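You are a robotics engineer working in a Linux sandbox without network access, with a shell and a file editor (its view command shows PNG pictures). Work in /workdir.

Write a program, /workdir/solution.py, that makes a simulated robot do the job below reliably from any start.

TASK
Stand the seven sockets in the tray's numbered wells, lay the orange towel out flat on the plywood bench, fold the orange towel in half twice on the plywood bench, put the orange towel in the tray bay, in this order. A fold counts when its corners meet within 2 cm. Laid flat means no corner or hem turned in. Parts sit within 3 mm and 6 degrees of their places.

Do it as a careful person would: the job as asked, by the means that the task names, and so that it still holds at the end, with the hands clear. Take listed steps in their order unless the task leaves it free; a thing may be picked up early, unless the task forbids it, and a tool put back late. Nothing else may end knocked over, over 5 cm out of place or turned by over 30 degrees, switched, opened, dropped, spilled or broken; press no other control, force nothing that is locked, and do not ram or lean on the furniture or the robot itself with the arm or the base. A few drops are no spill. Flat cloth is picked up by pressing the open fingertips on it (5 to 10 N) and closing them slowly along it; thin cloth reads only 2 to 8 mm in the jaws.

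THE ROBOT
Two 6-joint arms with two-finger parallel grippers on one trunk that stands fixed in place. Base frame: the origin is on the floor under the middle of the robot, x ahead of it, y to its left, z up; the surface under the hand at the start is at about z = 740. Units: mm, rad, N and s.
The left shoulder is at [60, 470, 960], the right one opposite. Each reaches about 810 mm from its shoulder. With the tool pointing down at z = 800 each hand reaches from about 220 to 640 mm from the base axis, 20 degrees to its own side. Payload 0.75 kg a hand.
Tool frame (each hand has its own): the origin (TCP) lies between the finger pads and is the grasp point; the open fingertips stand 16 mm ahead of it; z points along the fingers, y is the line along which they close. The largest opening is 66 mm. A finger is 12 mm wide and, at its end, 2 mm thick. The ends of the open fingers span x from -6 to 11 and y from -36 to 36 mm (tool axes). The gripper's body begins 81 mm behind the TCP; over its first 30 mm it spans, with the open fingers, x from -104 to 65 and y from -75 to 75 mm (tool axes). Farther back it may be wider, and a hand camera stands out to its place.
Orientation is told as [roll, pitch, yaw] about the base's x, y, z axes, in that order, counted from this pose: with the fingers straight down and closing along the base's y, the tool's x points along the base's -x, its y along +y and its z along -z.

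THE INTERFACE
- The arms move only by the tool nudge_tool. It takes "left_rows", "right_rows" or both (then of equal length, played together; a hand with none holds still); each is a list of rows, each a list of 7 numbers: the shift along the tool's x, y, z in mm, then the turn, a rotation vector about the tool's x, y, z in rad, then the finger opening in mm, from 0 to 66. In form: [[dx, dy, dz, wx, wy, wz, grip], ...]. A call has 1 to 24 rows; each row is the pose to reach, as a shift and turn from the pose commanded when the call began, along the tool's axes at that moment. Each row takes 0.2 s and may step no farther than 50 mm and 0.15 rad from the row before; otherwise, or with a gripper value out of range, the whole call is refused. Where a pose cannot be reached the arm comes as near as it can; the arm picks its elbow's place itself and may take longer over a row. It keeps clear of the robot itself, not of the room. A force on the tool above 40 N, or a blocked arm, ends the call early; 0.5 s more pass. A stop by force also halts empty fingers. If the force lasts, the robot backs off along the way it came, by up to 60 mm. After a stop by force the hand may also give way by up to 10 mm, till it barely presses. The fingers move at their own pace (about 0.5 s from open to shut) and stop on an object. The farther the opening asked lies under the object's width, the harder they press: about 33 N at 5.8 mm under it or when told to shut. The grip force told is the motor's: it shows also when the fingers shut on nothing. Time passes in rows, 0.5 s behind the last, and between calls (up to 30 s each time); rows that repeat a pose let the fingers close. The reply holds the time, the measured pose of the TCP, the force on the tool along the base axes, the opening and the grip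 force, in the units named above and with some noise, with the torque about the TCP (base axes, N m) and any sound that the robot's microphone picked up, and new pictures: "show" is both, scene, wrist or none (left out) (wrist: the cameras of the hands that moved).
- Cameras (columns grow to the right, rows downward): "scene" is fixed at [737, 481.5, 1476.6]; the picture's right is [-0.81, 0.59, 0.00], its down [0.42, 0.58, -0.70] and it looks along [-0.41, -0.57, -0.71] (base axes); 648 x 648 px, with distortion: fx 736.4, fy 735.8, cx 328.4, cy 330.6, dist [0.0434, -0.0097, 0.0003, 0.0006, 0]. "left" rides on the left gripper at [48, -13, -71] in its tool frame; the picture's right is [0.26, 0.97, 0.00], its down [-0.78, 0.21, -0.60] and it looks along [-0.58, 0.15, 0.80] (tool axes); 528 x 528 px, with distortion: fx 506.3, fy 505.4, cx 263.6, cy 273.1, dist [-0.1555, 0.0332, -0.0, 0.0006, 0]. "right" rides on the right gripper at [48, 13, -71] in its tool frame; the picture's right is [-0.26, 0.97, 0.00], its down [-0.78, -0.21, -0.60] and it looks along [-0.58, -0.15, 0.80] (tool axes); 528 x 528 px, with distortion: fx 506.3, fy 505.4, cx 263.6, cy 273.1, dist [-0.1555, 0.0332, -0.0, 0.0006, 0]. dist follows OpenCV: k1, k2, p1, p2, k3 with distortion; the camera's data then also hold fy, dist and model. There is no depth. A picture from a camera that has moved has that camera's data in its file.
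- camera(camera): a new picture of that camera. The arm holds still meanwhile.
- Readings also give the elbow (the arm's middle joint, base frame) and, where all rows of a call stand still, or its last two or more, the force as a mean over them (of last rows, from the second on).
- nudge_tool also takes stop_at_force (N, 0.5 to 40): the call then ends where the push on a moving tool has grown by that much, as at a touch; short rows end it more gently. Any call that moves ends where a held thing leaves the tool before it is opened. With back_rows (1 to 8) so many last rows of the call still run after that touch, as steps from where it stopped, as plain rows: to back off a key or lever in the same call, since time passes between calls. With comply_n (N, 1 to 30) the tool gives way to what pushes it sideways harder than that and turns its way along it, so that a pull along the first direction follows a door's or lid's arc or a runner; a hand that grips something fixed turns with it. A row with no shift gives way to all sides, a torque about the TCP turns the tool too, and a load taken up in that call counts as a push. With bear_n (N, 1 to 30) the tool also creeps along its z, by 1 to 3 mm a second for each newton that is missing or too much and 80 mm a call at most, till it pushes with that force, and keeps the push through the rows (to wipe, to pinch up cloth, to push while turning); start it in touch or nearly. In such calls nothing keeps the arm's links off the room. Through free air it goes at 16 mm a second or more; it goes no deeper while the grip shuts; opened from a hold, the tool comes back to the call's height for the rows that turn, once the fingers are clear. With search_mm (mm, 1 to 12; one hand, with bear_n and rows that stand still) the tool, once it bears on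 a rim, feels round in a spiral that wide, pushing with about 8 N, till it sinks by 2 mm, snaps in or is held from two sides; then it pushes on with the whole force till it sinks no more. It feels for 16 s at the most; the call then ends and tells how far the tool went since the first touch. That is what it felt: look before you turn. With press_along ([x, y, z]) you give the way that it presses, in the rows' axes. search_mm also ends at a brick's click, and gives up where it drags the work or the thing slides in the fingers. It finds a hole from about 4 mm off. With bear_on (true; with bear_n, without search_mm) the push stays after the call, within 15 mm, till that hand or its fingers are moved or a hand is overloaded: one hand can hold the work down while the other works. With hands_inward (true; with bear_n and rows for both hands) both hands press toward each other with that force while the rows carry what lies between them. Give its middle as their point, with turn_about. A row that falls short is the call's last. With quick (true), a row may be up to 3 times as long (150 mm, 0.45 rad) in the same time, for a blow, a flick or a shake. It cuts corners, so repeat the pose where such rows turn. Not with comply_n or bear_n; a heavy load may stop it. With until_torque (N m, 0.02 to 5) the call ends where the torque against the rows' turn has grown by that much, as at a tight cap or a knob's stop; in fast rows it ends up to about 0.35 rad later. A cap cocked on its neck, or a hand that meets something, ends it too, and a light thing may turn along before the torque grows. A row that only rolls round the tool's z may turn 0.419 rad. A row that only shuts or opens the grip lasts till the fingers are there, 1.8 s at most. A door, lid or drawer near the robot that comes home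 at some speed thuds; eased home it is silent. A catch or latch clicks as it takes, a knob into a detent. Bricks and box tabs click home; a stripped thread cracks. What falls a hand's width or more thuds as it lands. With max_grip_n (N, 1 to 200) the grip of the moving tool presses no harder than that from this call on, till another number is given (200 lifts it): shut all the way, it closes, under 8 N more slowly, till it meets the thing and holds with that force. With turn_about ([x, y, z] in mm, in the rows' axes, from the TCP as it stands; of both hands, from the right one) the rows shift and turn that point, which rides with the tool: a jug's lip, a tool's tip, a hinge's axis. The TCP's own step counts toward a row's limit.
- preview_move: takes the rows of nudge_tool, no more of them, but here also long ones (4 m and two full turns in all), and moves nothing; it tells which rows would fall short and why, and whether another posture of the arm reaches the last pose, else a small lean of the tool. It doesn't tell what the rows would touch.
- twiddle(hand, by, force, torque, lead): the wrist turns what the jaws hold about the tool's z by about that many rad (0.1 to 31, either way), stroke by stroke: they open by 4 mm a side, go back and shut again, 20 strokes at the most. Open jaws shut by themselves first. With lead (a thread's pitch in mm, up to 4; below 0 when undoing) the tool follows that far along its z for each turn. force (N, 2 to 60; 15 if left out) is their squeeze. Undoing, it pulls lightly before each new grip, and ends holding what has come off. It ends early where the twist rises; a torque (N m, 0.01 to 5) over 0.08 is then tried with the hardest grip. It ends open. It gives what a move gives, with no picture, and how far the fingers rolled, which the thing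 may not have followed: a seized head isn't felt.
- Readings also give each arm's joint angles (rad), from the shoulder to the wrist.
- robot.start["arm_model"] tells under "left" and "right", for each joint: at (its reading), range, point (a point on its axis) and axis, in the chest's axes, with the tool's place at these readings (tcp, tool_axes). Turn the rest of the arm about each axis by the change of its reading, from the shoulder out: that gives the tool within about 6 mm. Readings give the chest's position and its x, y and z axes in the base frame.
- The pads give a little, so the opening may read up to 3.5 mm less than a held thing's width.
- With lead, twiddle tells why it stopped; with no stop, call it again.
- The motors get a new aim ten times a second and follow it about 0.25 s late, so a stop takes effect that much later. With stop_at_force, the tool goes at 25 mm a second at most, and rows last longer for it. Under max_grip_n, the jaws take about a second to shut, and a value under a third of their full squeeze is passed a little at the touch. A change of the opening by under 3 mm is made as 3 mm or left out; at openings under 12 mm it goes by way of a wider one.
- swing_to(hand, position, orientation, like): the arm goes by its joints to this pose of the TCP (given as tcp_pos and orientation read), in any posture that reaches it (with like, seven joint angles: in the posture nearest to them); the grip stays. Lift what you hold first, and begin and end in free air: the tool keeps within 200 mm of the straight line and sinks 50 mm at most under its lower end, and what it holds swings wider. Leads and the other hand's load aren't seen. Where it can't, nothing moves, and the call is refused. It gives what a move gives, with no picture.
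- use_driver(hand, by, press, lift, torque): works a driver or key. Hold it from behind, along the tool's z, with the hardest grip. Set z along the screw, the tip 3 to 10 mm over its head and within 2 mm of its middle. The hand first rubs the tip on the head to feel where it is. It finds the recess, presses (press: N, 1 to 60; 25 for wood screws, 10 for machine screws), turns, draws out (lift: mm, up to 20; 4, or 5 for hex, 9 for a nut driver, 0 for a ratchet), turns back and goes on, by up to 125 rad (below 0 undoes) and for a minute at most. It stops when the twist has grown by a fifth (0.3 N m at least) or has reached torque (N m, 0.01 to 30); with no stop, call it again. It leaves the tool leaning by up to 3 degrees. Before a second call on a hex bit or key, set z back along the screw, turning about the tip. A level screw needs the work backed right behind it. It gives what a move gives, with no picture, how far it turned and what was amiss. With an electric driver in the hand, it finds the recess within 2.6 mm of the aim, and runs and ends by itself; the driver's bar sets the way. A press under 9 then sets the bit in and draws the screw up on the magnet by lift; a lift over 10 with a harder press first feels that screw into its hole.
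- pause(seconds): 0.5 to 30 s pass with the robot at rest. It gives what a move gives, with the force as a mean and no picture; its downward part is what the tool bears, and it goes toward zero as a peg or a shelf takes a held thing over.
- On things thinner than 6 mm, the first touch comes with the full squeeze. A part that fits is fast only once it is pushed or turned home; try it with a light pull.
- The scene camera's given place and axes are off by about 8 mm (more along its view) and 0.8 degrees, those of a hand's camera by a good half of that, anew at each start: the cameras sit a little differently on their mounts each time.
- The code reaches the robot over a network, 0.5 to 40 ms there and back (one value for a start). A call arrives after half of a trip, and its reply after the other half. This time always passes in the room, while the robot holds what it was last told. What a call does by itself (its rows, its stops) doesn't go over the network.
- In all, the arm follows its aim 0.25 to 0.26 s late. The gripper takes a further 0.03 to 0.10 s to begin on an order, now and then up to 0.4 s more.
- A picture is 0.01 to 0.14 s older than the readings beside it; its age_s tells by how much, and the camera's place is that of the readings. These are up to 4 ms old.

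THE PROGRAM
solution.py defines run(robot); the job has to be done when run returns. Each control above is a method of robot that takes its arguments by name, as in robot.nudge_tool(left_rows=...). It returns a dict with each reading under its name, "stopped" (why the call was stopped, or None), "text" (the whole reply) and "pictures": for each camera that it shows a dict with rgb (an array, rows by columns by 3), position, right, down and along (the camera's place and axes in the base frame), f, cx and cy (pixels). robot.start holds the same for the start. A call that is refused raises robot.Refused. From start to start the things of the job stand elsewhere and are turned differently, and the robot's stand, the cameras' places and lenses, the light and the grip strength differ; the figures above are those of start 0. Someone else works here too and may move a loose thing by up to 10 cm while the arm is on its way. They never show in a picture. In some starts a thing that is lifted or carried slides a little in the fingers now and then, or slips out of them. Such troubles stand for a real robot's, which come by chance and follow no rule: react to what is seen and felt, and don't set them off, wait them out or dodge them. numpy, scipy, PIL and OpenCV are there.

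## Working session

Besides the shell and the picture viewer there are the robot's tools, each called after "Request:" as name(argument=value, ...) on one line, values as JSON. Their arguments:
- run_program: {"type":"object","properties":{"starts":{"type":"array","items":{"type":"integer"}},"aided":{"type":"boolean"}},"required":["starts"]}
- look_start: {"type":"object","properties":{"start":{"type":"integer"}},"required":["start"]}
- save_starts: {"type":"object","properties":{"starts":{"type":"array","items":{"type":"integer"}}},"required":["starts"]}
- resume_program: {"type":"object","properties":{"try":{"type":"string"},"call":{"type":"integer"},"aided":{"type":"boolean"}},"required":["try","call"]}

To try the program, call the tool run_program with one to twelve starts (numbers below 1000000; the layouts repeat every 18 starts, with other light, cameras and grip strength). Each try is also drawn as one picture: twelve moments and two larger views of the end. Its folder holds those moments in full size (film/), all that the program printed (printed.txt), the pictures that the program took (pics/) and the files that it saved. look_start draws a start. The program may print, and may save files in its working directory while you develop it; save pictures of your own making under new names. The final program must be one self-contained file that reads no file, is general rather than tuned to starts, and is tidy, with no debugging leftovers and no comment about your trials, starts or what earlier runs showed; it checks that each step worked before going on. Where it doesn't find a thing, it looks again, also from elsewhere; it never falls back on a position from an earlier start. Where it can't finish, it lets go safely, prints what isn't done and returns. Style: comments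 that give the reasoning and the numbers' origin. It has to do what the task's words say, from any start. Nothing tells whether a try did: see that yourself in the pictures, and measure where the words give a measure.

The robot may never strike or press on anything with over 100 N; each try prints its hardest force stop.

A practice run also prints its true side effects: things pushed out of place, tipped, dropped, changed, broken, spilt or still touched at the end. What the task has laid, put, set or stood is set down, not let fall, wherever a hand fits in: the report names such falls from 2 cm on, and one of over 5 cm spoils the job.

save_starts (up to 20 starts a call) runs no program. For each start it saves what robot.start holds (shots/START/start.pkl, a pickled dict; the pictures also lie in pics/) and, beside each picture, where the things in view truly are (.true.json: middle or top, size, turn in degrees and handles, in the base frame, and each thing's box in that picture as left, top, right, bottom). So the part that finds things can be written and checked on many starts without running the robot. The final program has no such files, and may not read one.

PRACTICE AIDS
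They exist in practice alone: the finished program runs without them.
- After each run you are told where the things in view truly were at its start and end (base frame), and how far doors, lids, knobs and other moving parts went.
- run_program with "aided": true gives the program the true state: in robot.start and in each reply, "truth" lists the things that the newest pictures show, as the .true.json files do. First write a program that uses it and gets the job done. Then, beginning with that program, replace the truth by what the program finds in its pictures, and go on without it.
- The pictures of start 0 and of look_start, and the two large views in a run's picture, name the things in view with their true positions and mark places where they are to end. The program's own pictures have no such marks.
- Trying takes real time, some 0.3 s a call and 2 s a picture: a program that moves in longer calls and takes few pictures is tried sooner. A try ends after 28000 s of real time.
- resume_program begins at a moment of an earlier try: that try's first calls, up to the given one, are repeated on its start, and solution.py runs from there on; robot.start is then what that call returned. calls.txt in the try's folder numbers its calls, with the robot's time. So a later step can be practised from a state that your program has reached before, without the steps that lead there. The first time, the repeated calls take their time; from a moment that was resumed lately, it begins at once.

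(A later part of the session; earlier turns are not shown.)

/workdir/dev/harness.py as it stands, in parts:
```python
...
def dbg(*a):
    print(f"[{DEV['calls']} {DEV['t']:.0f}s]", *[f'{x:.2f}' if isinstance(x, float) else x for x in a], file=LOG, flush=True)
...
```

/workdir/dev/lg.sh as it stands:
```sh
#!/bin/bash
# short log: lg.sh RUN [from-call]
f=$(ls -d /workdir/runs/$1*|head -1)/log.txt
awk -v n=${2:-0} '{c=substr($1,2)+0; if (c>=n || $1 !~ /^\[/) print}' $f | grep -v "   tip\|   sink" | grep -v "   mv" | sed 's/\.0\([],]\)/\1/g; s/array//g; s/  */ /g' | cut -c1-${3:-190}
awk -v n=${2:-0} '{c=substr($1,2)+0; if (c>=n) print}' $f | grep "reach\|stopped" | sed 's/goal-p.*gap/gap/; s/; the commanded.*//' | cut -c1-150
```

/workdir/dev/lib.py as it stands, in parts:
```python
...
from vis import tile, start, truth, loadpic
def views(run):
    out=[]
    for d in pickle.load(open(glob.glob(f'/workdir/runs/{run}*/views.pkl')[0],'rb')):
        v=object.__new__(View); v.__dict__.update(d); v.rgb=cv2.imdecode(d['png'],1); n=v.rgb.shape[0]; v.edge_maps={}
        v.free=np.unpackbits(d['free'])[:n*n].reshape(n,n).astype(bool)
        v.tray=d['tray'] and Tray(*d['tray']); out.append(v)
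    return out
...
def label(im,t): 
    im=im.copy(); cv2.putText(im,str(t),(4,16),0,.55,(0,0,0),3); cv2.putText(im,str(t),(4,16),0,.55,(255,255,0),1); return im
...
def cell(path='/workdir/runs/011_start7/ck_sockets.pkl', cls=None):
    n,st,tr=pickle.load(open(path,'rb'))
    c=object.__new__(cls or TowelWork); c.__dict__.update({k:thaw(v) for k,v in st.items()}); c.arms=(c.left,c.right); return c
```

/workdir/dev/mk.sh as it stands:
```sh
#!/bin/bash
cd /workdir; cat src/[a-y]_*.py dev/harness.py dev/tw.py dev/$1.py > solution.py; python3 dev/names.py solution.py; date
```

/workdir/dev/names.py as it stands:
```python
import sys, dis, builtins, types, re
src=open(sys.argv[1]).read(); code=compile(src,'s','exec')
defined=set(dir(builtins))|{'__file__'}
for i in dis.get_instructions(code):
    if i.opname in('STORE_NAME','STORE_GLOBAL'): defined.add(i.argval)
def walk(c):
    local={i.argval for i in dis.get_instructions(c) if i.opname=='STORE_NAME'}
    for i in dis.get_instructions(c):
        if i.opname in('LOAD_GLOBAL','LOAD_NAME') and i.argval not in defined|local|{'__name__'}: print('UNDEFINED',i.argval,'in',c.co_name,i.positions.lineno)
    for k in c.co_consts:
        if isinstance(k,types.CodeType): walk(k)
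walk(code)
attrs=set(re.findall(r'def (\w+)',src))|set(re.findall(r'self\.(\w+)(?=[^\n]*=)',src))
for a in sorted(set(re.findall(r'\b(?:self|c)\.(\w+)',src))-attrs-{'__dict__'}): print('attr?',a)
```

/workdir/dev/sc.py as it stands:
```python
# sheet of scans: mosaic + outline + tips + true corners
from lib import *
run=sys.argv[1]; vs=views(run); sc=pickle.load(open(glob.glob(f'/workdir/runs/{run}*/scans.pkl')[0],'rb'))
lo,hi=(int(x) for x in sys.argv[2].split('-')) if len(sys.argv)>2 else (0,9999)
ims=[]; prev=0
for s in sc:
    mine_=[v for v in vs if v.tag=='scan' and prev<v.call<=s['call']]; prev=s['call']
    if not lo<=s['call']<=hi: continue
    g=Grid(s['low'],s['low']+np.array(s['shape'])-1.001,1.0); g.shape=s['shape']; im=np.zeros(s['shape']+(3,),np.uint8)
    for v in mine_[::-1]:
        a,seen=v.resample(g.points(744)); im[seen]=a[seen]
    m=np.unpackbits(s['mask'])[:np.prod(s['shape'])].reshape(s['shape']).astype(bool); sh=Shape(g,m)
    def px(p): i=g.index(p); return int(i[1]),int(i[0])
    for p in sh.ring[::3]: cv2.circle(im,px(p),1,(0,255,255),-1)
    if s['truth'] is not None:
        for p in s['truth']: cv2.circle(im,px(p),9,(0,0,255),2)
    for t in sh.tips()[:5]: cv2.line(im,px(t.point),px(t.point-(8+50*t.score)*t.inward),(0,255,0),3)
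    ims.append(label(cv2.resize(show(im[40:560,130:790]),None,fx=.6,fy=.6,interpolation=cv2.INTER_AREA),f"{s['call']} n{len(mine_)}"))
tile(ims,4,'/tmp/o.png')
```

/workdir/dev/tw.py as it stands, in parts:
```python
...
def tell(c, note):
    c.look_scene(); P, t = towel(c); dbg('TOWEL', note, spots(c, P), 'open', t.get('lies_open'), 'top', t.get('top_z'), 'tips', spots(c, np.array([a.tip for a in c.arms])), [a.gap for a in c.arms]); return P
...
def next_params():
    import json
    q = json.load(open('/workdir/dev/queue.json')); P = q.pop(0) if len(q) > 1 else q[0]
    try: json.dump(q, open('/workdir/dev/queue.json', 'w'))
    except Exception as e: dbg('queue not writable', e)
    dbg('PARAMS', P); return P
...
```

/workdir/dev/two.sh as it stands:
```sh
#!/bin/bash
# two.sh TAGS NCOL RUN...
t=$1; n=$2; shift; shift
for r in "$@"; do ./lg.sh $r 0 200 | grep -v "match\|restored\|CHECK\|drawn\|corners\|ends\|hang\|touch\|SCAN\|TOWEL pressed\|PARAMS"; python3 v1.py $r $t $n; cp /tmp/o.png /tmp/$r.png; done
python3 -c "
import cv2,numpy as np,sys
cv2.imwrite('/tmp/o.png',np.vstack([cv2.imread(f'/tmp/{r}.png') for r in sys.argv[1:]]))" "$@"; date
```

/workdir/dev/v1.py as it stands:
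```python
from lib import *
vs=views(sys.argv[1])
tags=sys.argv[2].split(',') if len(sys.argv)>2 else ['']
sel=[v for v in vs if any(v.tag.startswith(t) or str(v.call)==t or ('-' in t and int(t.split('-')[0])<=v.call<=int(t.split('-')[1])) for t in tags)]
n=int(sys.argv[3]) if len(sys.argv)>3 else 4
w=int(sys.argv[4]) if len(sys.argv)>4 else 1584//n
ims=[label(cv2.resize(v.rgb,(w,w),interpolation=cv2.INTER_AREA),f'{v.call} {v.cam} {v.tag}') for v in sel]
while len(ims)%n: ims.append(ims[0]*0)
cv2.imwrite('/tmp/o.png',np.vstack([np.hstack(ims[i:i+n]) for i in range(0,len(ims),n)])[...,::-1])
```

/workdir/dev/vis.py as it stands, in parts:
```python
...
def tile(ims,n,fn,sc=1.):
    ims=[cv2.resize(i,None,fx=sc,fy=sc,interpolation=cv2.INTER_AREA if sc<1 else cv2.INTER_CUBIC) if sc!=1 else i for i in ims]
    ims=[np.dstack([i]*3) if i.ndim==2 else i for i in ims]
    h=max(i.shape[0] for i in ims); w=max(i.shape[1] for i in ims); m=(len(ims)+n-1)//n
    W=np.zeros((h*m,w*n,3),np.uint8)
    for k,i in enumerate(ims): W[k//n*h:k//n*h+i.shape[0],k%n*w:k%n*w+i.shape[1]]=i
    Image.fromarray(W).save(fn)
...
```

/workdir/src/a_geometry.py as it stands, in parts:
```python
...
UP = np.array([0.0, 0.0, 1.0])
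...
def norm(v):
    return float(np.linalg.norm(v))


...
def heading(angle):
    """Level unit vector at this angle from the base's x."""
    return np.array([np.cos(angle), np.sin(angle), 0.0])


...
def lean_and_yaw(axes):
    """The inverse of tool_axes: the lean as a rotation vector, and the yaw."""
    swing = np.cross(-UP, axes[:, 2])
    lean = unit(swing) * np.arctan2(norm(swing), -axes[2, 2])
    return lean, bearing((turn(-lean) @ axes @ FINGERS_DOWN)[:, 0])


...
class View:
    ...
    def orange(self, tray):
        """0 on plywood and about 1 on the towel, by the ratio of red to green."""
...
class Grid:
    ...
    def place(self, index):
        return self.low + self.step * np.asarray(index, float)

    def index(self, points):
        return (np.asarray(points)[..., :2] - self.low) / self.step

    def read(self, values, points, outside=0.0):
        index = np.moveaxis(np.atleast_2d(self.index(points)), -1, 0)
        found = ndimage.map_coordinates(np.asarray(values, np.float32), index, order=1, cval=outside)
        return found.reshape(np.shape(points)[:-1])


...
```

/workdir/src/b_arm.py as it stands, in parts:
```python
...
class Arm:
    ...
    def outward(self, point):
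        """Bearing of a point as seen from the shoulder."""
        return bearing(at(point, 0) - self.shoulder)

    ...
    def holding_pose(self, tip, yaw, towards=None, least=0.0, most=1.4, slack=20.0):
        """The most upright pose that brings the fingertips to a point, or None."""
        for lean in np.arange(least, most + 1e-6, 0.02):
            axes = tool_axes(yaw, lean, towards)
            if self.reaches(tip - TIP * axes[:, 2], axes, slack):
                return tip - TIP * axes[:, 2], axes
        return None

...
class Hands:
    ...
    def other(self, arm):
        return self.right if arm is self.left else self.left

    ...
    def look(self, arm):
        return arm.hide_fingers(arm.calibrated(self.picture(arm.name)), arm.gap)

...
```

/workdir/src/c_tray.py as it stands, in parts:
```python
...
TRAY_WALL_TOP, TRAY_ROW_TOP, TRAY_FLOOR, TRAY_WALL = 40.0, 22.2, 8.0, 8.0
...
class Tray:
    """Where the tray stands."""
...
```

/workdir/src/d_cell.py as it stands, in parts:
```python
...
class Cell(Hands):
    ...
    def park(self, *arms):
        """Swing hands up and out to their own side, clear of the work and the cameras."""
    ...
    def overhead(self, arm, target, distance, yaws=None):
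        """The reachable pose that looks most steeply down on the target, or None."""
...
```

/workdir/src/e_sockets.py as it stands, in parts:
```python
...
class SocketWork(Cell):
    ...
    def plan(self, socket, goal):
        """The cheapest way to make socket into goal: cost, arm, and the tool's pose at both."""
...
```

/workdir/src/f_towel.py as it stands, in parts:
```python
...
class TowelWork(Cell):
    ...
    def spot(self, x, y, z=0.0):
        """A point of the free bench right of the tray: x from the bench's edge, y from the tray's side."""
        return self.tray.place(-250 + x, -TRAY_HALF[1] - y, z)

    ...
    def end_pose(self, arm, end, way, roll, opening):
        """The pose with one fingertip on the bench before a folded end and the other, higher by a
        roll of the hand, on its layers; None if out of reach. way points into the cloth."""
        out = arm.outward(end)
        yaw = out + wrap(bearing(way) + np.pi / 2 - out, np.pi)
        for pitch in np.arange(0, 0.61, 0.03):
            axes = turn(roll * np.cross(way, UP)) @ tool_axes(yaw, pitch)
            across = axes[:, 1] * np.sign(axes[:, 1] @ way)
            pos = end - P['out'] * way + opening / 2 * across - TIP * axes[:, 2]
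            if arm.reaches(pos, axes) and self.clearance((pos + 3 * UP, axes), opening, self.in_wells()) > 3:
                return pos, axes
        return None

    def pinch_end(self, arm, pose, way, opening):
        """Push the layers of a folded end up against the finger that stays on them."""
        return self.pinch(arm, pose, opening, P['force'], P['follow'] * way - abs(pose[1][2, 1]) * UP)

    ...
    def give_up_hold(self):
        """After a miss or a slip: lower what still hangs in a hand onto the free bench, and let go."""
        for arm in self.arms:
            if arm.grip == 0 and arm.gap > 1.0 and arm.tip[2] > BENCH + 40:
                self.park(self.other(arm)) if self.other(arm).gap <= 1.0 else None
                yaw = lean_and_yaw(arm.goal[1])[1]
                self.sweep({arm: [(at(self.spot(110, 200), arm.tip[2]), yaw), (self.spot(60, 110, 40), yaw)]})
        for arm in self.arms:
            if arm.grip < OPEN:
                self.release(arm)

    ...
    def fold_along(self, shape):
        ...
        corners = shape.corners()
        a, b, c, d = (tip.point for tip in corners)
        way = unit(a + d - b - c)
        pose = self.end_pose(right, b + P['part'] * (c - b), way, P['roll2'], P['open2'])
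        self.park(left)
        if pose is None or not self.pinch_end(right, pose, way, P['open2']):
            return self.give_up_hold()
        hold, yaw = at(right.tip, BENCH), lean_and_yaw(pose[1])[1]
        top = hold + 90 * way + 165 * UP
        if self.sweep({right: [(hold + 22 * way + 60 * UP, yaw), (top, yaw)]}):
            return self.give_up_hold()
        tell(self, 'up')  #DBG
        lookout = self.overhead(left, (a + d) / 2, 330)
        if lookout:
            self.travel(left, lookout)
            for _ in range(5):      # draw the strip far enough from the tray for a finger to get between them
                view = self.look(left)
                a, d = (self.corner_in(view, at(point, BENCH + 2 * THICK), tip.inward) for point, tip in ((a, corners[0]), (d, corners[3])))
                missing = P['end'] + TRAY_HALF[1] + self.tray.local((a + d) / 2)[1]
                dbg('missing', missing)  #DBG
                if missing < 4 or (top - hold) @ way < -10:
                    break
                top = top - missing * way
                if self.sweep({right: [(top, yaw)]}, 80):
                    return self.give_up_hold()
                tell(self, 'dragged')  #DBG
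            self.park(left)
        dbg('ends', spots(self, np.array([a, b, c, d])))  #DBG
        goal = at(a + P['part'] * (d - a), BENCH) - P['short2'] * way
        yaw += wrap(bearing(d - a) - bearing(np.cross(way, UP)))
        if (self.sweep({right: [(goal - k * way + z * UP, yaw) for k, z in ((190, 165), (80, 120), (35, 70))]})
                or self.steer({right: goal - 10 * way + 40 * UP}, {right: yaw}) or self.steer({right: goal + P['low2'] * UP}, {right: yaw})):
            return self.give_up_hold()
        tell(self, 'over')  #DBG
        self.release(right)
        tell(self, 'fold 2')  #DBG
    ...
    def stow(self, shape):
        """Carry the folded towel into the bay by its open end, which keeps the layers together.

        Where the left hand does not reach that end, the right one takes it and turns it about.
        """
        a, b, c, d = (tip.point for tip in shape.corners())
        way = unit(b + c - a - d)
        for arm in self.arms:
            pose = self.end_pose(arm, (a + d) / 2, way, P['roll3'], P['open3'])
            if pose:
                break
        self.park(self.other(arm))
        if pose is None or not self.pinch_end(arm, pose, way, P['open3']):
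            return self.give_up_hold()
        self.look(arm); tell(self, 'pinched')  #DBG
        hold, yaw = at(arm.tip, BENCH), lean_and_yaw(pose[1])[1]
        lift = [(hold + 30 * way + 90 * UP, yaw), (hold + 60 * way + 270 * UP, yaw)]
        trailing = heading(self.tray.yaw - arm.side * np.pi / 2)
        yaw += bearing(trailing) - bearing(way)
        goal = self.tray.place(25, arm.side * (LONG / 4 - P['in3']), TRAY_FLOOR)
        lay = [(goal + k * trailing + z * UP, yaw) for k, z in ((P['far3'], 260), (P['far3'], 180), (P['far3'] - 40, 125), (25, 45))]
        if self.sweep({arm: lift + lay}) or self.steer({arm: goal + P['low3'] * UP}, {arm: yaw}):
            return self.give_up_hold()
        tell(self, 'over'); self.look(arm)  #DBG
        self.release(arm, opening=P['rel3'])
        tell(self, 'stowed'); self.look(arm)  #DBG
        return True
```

View /tmp/o.png

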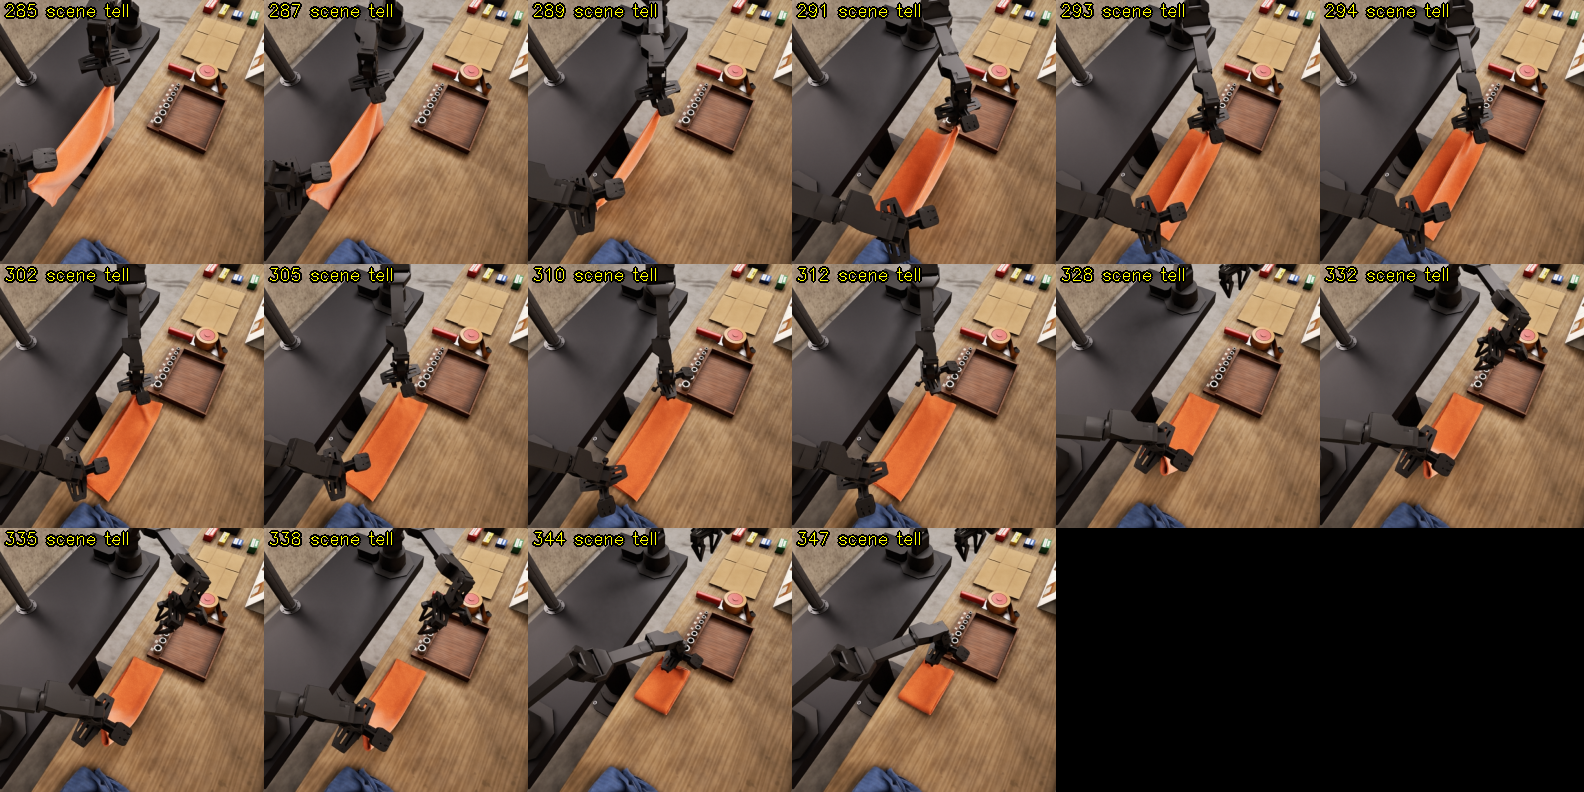

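```bash
cd /workdir/dev; cat > q5.py <<'E'
import lib
from lib import *
lib.P={'out':8}
c=cell('/workdir/runs/022_start1/ck_spread.pkl')
for tx,ty in ((502,223),(502,123),(552,173),(552,123),(502,73),(502,23)):
    c.tray=Tray(tx,ty,0); print(tx,ty)
    for x in (90,105,120,140):
        row=''
        for arm in c.arms:
            for y in range(10,75,5):
                p=c.end_pose(arm,c.spot(x,y),heading(-np.pi/2),0.34,46)
                row+= ' .' if p is None else ' %d'%(norm(lean_and_yaw(p[1])[0])*10)
            row+='   |'
        print(x,row)
E
python3 q5.py
```

```text
502 223
90  3 3 3 3 3 3 3 3 3 3 3 3 3   | . . . . . . . . . . . . .   |
105  3 3 3 3 3 3 3 3 3 3 3 3 3   | . . . . . . . . . . . . .   |
120  . . . . 3 3 3 3 3 3 3 3 3   | . . . . . . . . . . . . .   |
140  . . . . . . . 3 3 3 3 3 3   | . . . . . . . . . . . . .   |
502 123
90  3 3 3 3 3 3 3 3 3 3 3 3 3   | 3 3 3 3 3 3 3 3 3 3 3 3 3   |
105  3 3 3 3 3 3 3 3 3 3 3 3 3   | 3 3 3 3 3 3 3 3 3 3 3 3 3   |
120  . . . . 3 3 3 3 3 3 3 3 3   | . . . . 3 3 3 3 3 3 3 3 3   |
140  . . . . . . . . 3 3 3 3 .   | . . . . . . . 3 3 3 3 3 3   |
552 173
90  3 3 3 3 3 3 3 3 3 3 3 3 3   | . . . . . . . . 3 3 3 3 3   |
105  3 3 3 3 3 3 3 3 3 3 3 3 3   | . . . . . . . . . . 3 3 3   |
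120  . . . . 3 3 3 3 3 3 3 3 3   | . . . . . . . . . . . . 3   |
140  . . . . . . . 3 3 3 3 3 3   | . . . . . . . . . . . . .   |
552 123
90  3 3 3 3 3 3 3 3 3 3 3 3 .   | 3 3 3 3 3 3 3 3 3 3 3 3 3   |
105  3 3 3 3 3 3 3 3 3 3 3 . .   | 3 3 3 3 3 3 3 3 3 3 3 3 3   |
120  . . . . 3 3 3 3 3 . . . .   | . . . . 3 3 3 3 3 3 3 3 3   |
140  . . . . . . . . . . . . .   | . . . . . . . . 3 3 3 3 3   |
502 73
90  3 3 3 3 3 3 3 3 . . . . .   | 3 3 3 3 3 3 3 3 3 3 3 3 3   |
105  3 3 3 3 3 3 . . . . . . .   | 3 3 3 3 3 3 3 3 3 3 3 3 3   |
120  . . . . 3 . . . . . . . .   | . . . . 3 3 3 3 3 3 3 3 3   |
140  . . . . . . . . . . . . .   | . . . . . . . 3 3 3 3 3 3   |
502 23
90  . . . . . . . . . . . . .   | 3 3 3 3 3 3 3 3 3 3 3 3 3   |
105  . . . . . . . . . . . . .   | 3 3 3 3 3 3 3 3 3 3 3 3 3   |
120  . . . . . . . . . . . . .   | . . . . 3 3 3 3 3 3 3 3 3   |
140  . . . . . . . . . . . . .   | . . . . . . . 3 3 3 3 3 3   |
```

```bash
cd /workdir; python3 - <<'E'
import re
p='src/f_towel.py'; s=open(p).read()
s=s.replace("for pitch in np.arange(0, 0.61, 0.03):","for pitch in np.arange(0, 0.31, 0.03):")
a=s.index("        lookout = self.overhead(left"); b=s.index("        dbg('ends'")
s=s[:a]+s[b:]
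s=s.replace("top = hold + 90 * way + 165 * UP","top = hold + 110 * way + 165 * UP")
a=s.index("        for arm in self.arms:\n            pose = self.end_pose(arm, (a + d)"); b=s.index("        self.look(arm); tell(self, 'pinched')")
s=s[:a]+"""        plans = ((arm, part, self.end_pose(arm, a + part * (d - a), way, P['roll3'], P['open3']))
                 for part in (0.45, 0.4, 0.35, 0.3) for arm in self.arms
                 if arm.holding_pose(self.tray.place(25, arm.side * 80, TRAY_FLOOR), 0, arm.outward(self.tray.pos), most=0.5))
        arm, part, pose = next((plan for plan in plans if plan[2]), (self.left, None, None))
        dbg('stow', arm.name, part)  #DBG
        self.park(self.other(arm))
        if pose is None or not self.pinch_end(arm, pose, way, P['open3']):
            return self.give_up_hold()
"""+s[b:]
open(p,'w').write(s)
import json
P={"inset":19,"side":46,"span":410,"x1":165,"stages":[[[30,150],[-25,300],[-25,205],[60,190],[165,165],[165,115],[120,100]]],"dx":10,"low":13,"pat":1,"out":8,"force":10,"follow":1.0,"part":0.42,"roll2":0.19,"open2":42,"short2":17,"low2":18,"roll3":0.34,"open3":46,"far3":130,"low3":14,"in3":28,"rel3":40,"end":45}
json.dump([P],open('dev/queue.json','w'))
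E
dev/mk.sh t9 | grep -v "UNDEFINED P " && python3 -c "import solution"
```

```text
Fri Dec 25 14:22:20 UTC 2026
```

Request:
resume_program(try="022_start1", call=272, aided=true)

```text
start 1: the program ran to its end; ended at 557 s after 80 calls; force stops 0; side effects: none; picture: runs/035_start1/film.png
truly, at the start (base frame, mm): eleven millimetre socket middle [325.0, -152.0, 758.0], turned 41.0 degrees; thirteen millimetre socket middle [272.0, 320.0, 759.0], turned -174.0 degrees; fifteen millimetre socket middle [273.0, 426.0, 760.0], turned 55.0 degrees; seventeen millimetre socket middle [322.0, 289.0, 760.0], turned 128.0 degrees; nineteen millimetre socket middle [371.0, 16.0, 761.0], turned -147.0 degrees; twenty-two millimetre socket middle [329.0, 212.0, 762.0], turned 25.0 degrees; twenty-four millimetre socket middle [307.0, 53.0, 762.0], turned 67.0 degrees; orange towel middle [518.0, -94.0, 760.0], its own corners [[552.0, -121.0, 743.0], [616.0, -29.0, 743.0], [364.0, -40.0, 743.0], [504.0, -233.0, 749.0]], 28% lying open; plywood bench top [600.0, 60.0, 740.0], turned 90.0 degrees; tray bay top [527.0, 223.0, 748.0], turned -90.0 degrees; call-out tray middle [502.0, 223.0, 760.0], turned -90.0 degrees
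truly, at the end (base frame, mm): eleven millimetre socket middle [402.0, 344.0, 766.0], turned 45.0 degrees; thirteen millimetre socket middle [402.0, 312.0, 767.0], turned -163.0 degrees; fifteen millimetre socket middle [403.0, 279.0, 768.0], turned 2.0 degrees; seventeen millimetre socket middle [402.0, 242.0, 768.0], turned 121.0 degrees; nineteen millimetre socket middle [402.0, 202.0, 769.0], turned -124.0 degrees; twenty-two millimetre socket middle [403.0, 159.0, 770.0], turned 19.0 degrees; twenty-four millimetre socket middle [401.0, 112.0, 770.0], turned 77.0 degrees; orange towel middle [536.0, 233.0, 766.0], its own corners [[475.0, 314.0, 766.0], [485.0, 334.0, 763.0], [476.0, 320.0, 756.0], [484.0, 325.0, 751.0]], 22% lying open; plywood bench top [600.0, 60.0, 740.0], turned 90.0 degrees; tray bay top [527.0, 223.0, 748.0], turned -90.0 degrees; blue t-shirt middle [476.0, -543.0, 768.0], its own corners (two of the hem, then the upper outer ends) [[391.0, -544.0, 741.0], [502.0, -506.0, 741.0], [375.0, -683.0, 748.0], [429.0, -422.0, 741.0]], the middle of its top edge [619.0, -607.0, 742.0], 21% lying open; call-out tray middle [501.0, 223.0, 760.0], turned -90.0 degrees; red tape gun middle [459.0, 469.0, 769.0], turned 2.0 degrees
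truly, parts that move: brown carton right bottom flap turns from 90 (shut) to 0 (open) degrees: -0 at the start, -0 to -0 on the way, -0 at the end; brown carton back bottom flap turns from 90 (shut) to 0 (open) degrees: 0 at the start, 0 to 0 on the way, 0 at the end; brown carton right wall turns from 90 (shut) to 0 (open) degrees: 2 at the start, 2 to 2 on the way, 2 at the end; brown carton back wall turns from 90 (shut) to 0 (open) degrees: 178 at the start, 178 to 178 on the way, 178 at the end; brown carton right top flap turns from 90 (shut) to 0 (open) degrees: -0 at the start, -0 to -0 on the way, -0 at the end; brown carton back top flap turns from 90 (shut) to 0 (open) degrees: 0 at the start, 0 to 0 on the way, 0 at the end
```

```bash
cd /workdir/dev; ./two.sh stow,scan,310-400 6 035
```

```text
[277 437s] pinch left miss [-0.2 -0.5 0.1] tip [275.7 45.8 740.6] lean 0.00 force [-2.2 -1.3 5.3] GAP 3.40
[282 447s] pinch right miss [-1.7 -0.8 -1.3] tip [ 265. -346.1 740.7] lean 0.00 force [ 0.2 -0.3 4.1] GAP 2.30
[286 455s] TOWEL stage [[-11, 435, 5], [118, 454, 111], [114, 33, 93], [50, 5, 3]] open 0.60 top 851.00 tips [[121, 41, 82], [118, 452, 93]] [3.4, 2.3]
[295 460s] TOWEL over [[-16, 434, 3], [-1, 431, 30], [44, 12, 29], [50, 5, 3]] open 0.51 top 779.00 tips [[50, 20, 18], [1, 430, 10]] [3.4, 2.3]
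[298 468s] TOWEL fold 1 [[-16, 434, 2], [-16, 425, 13], [45, 8, 20], [50, 5, 3]] open 0.51 top 764.00 tips [[50, 11, 74], [-5, 436, 76]] [29.6, 30]
[305 475s] TOWEL patted [[-16, 434, 2], [-17, 426, 11], [45, 6, 12], [48, 3, 3]] open 0.52 top 761.00 tips [[55, 10, 46], [0, 431, 59]] [13.7, 14.1]
[314 491s] SIZES [433.2 140.9 437.8 146.8] [439.5 152.3] 64837.19
[320 502s] pressed [ 296.5 -354.8 745.5] outer z 1.67 [1.1 2.1 2.1]
[321 511s] pinch right miss [-0.7 -0.1 -0.7] tip [ 298.6 -340.6 745.1] lean 0.19 force [-2.7 -2.6 11.5] GAP 7.20
[323 513s] TOWEL up [[9, 301, 167], [7, 277, 164], [44, 11, 12], [48, 8, 3]] open 0.37 top 913.00 tips [[78, -326, 271], [60, 308, 157]] [65.7, 4.6]
[327 519s] TOWEL over [[59, 14, 37], [54, 1, 27], [44, 5, 10], [48, 3, 3]] open 0.26 top 795.00 tips [[78, -326, 271], [102, 32, 19]] [65.7, 4.6]
[330 522s] TOWEL fold 2 [[47, 10, 20], [50, -3, 16], [44, 7, 8], [48, 5, 3]] open 0.27 top 784.00 tips [[78, -326, 271], [101, 30, 72]] [65.7, 30.4]
[332 525s] SIZES [226.8 150.4 214. 143.8] [232.2 158.8] 35228.03
[332 525s] stow left 0.35
[338 536s] pressed [345.4 58. 748.3] outer z 0.61 [-6.5 7. 12.4]
[339 541s] pinch left miss [-4.2 0.4 -0. ] tip [348.9 38.8 748.9] lean 0.34 force [-1.7 3.9 9.4] GAP 10.60
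[341 541s] TOWEL pinched [[59, 20, 39], [65, 8, 28], [50, 10, 16], [61, 8, 3]] open 0.25 top 785.00 tips [[95, 38, 9], [84, 473, 267]] [10.6, 66.1]
[345 550s] TOWEL over [[235, -224, 59], [243, -246, 51], [228, -240, 35], [236, -245, 31]] open 0.21 top 799.00 tips [[277, -224, 32], [84, 473, 268]] [8.4, 66.1]
[349 553s] TOWEL stowed [[224, -236, 26], [234, -256, 23], [225, -242, 16], [233, -247, 11]] open 0.22 top 792.00 tips [[273, -230, 83], [84, 473, 268]] [40.3, 66.1]
[352 557s] SIZES [207.8 152.1 178. 129.1] [207.8 159. ] 29956.38
[352 557s] real time 297.68
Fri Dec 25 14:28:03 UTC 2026
```

View /tmp/o.png

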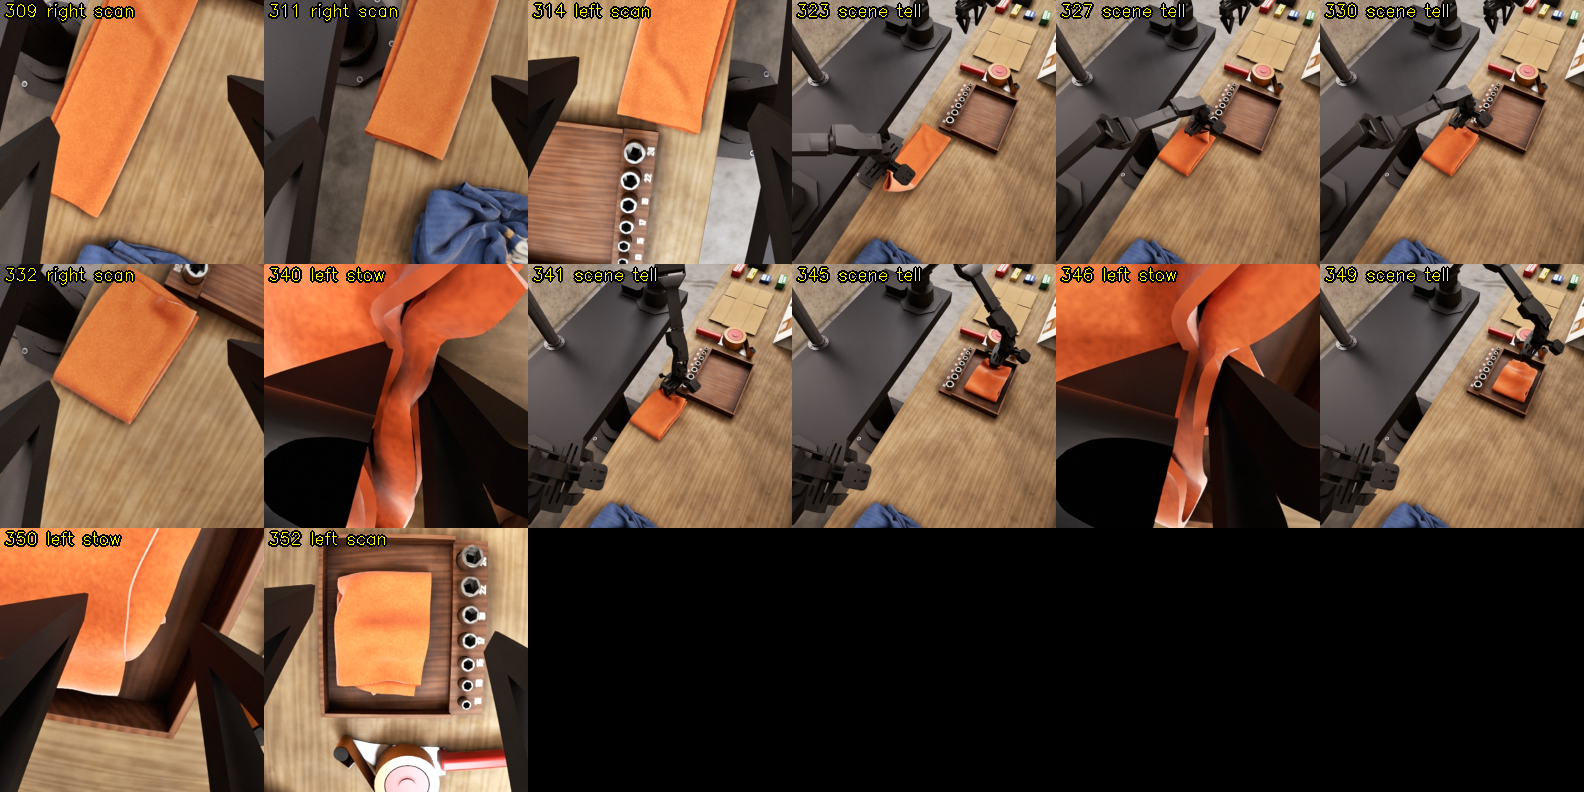

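```bash
cd /workdir/dev; for s in 0 1 2 11; do ./lg.sh 022_start$s/ 200 170 2>/dev/null | grep "SCAN\|flaws\|PAIR"; done 2>&1 | head -60; ls -d ../runs/022*; for s in 0 1 2 11; do python3 - <<E
import subprocess,shutil,glob
s=open('sc.py').read().replace("{run}*","{run}").replace("views(run)","views(run+'/../'+run)")
open('/tmp/sc2.py','w').write(s)
E
done; sed -i 's#runs/{run}\*/views.pkl'"'"')\[0\]#runs/{run}*/views.pkl'"'"')[0]#' lib.py
```

```text
../runs/022_start0
../runs/022_start1
../runs/022_start11
../runs/022_start2
```

```bash
cd /workdir/dev; sed -i "s#glob.glob(f'/workdir/runs/{run}\*/views.pkl')\[0\]#sorted(glob.glob(f'/workdir/runs/{run}*/views.pkl'),key=len)[0]#" lib.py; sed -i "s#glob.glob(f'/workdir/runs/{run}\*/scans.pkl')\[0\]#sorted(glob.glob(f'/workdir/runs/{run}*/scans.pkl'),key=len)[0]#" sc.py
for s in 0 1 2 11; do ./lg.sh 022_start$s 200 150 | grep "SCAN\|flaws"; python3 sc.py 022_start$s; cp /tmp/o.png /tmp/s$s.png; done; python3 -c "
import cv2,numpy as np
cv2.imwrite('/tmp/o.png',np.vstack([cv2.imread(f'/tmp/s{r}.png') for r in (0,1,2,11)]))"
```

```text
[282 418s] SCAN area 0.26 open 0.27 top 808.00 [[568, -201, 743], [569, -86, 743], [384, -270, 743], [616, -292, 743]] [115. 260.2 232.9 102.5]
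[282 418s] flaws 185.18
[299 459s] SCAN area 0.58 open 0.58 top 774.00 [[604, -408, 751], [461, -318, 743], [279, -28, 744], [426, -199, 744]] [169.5 341.8 225.4 274.4]
[299 459s] flaws 96.52
[323 515s] SCAN area 0.58 open 0.59 top 767.00 [[268, -546, 752], [518, -391, 747], [288, -23, 749], [519, -193, 745]] [293.6 433.3 286.5 433.1]
[323 515s] flaws 137.02
[349 585s] SCAN area 0.93 open 0.94 top 759.00 [[564, -458, 743], [276, -447, 750], [264, -53, 743], [551, -25, 751]] [288.2 394.3 288.7 433.4]
[206 249s] SCAN area 0.28 open 0.28 top 805.00 [[554, -124, 743], [618, -32, 743], [366, -41, 743], [505, -236, 749]] [112.1 252.2 238.5 122. ]
[206 249s] flaws 184.83
[222 296s] SCAN area 0.40 open 0.42 top 771.00 [[614, -341, 751], [459, -214, 742], [287, 71, 759], [434, -168, 748]] [200.7 333.5 281. 249.7]
[222 296s] flaws 131.21
[245 357s] SCAN area 0.58 open 0.59 top 767.00 [[278, -454, 760], [521, -301, 747], [294, 69, 748], [529, -105, 746]] [287.7 434. 292. 430. ]
[245 357s] flaws 139.08
[270 417s] SCAN area 0.99 open 0.98 top 750.00 [[538, -380, 743], [250, -357, 747], [272, 66, 743], [564, 56, 744]] [289.7 424.4 292.1 436.6]
[220 274s] SCAN area 0.27 open 0.27 top 810.00 [[586, -135, 743], [630, -26, 743], [393, -118, 745], [580, -251, 743]] [117.5 254.6 228.9 116.2]
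[220 274s] flaws 189.19
[237 316s] SCAN area 0.45 open 0.46 top 773.00 [[641, -379, 743], [561, -197, 743], [360, 39, 744], [414, -140, 743]] [198.8 309.2 186. 329.6]
[237 316s] flaws 123.64
[265 379s] SCAN area 0.60 open 0.62 top 761.00 [[334, -487, 743], [579, -326, 743], [341, 36, 750], [555, -160, 745]] [293.7 432.5 289.6 395.5]
[265 379s] flaws 160.61
[293 449s] SCAN area 0.93 open 0.94 top 751.00 [[568, -441, 743], [283, -400, 746], [322, 4, 743], [612, -6, 745]] [287.8 405.9 290.1 437.2]
[209 259s] SCAN area 0.27 open 0.26 top 801.00 [[558, -230, 743], [620, -132, 743], [370, -193, 744], [563, -326, 743]] [116. 257.1 234.1 96.1]
[209 259s] flaws 183.09
[223 314s] SCAN area 0.37 open 0.38 top 782.00 [[584, -431, 743], [596, -257, 743], [337, -26, 755], [449, -256, 743]] [174.4 346.4 255.2 221.8]
[223 314s] flaws 134.46
[247 372s] SCAN area 0.44 open 0.45 top 770.00 [[335, -555, 754], [565, -393, 750], [347, -34, 748], [408, -301, 743]] [281.6 419.8 273.5 264.8]
[247 372s] flaws 188.01
[271 428s] SCAN area 0.85 open 0.89 top 778.00 [[612, -433, 743], [317, -454, 749], [348, -50, 743], [524, -24, 769]] [296.7 404.5 179.7 418.8]
```

View /tmp/o.png

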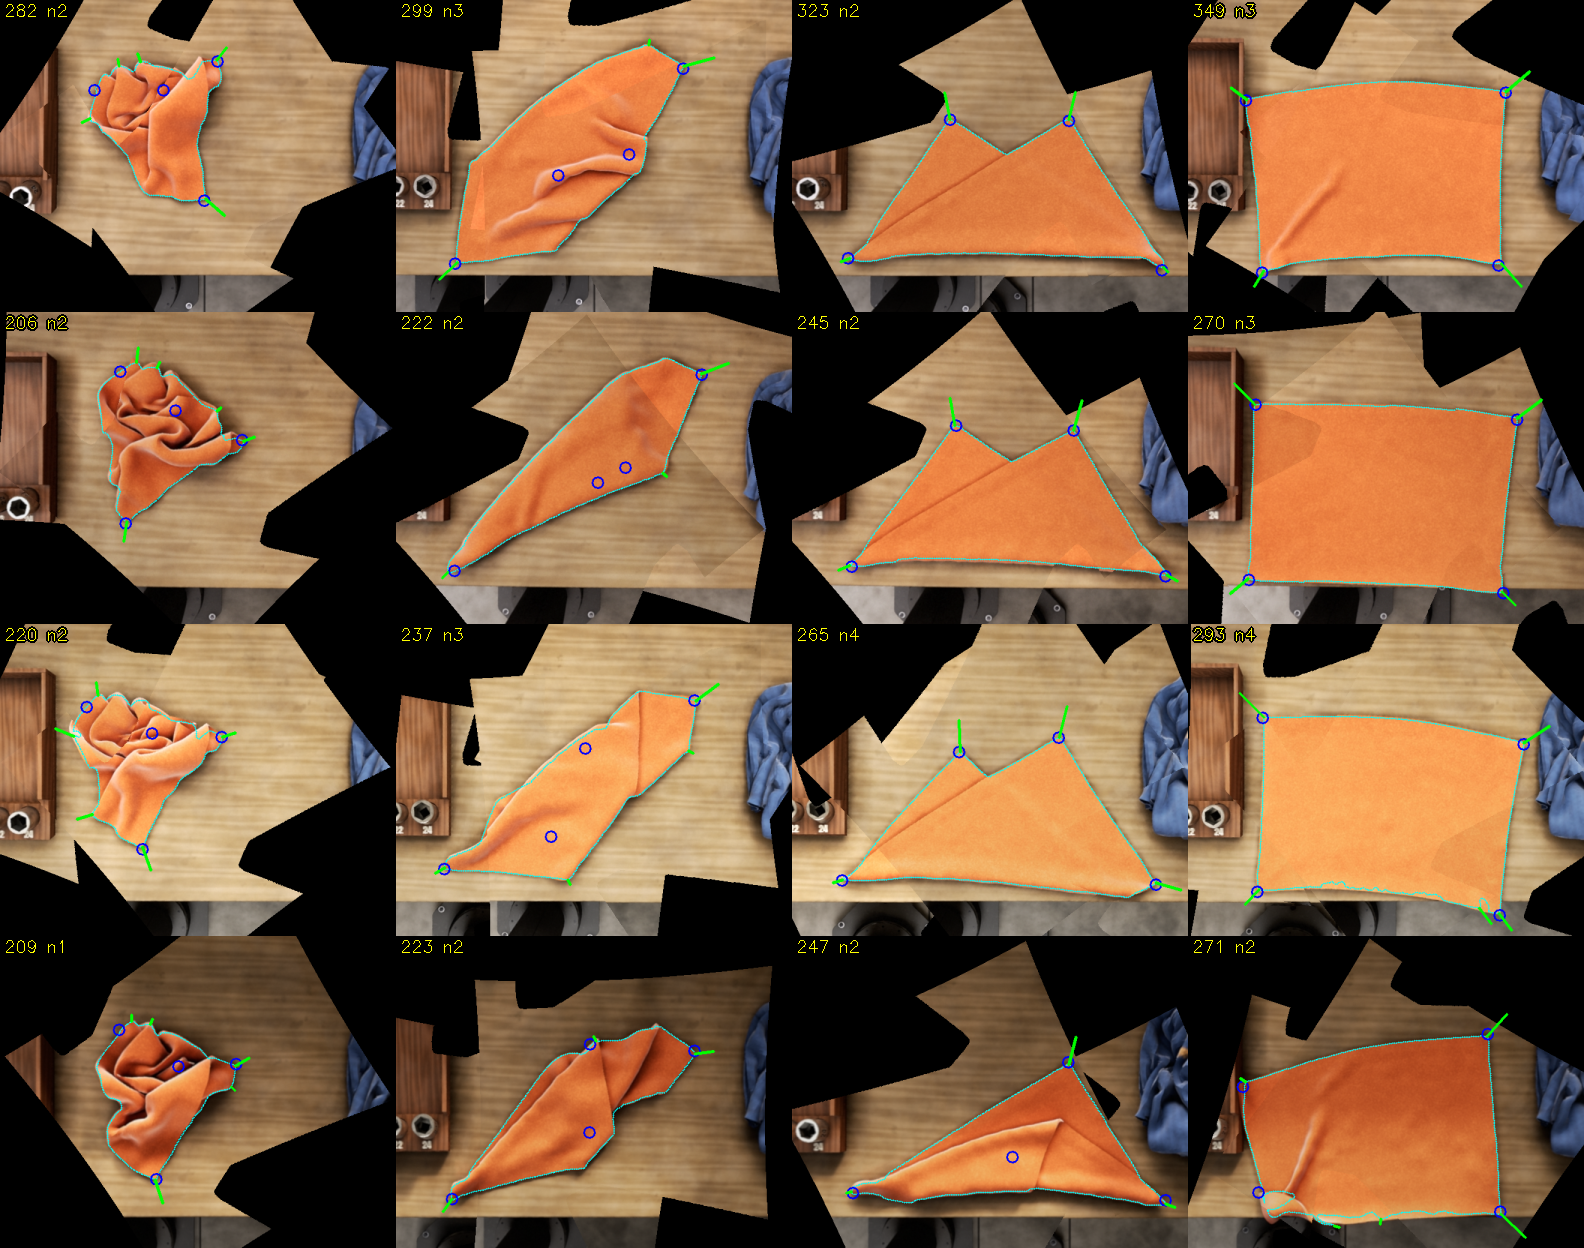

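```bash
cd /workdir/dev; cat > q6.py <<'E'
from lib import *
ims=[]
for run,lo in (('022_start2',280),('022_start11',262),('035',352)):
    for v in [v for v in views(run) if v.tag=='scan' and v.call>=lo][:4 if run[-1]=='2' else 1]:
        o=v.orange(v.tray); ims+= [label(cv2.resize(v.rgb,(396,396)),v.call), cv2.resize(cv2.applyColorMap((np.clip(o*160+40,0,255)*v.free).astype(np.uint8),cv2.COLORMAP_JET)[...,::-1],(396,396))]
        t=v.rgb[(o>0.4)&v.free]; w=v.rgb[(abs(o)<0.1)&v.free]
        print(run,v.call,np.percentile(o[(o>0.3)&v.free],[5,25,50,75]),np.median(t,0),np.median(w,0))
tile(ims,4,'/tmp/o.png')
E
python3 q6.py
```

```text
022_start2 287 [0.94 1.08 1.13 1.17] [250. 167.  91.] [191. 158. 111.]
022_start2 289 [0.77 0.87 0.93 0.98] [239. 159.  86.] [184. 154. 110.]
022_start2 291 [0.34 1.01 1.09 1.15] [248. 166.  91.] [192. 160. 114.]
022_start2 293 [0.51 0.64 0.68 0.71] [239. 162.  90.] [147.  95.  62.]
022_start11 269 [0.67 0.91 0.95 0.97] [199.  97.  47.] [108.  80.  53.]
035 352 [0.41 0.75 0.9  1.04] [255. 165.  92.] [195. 160. 121.]
```

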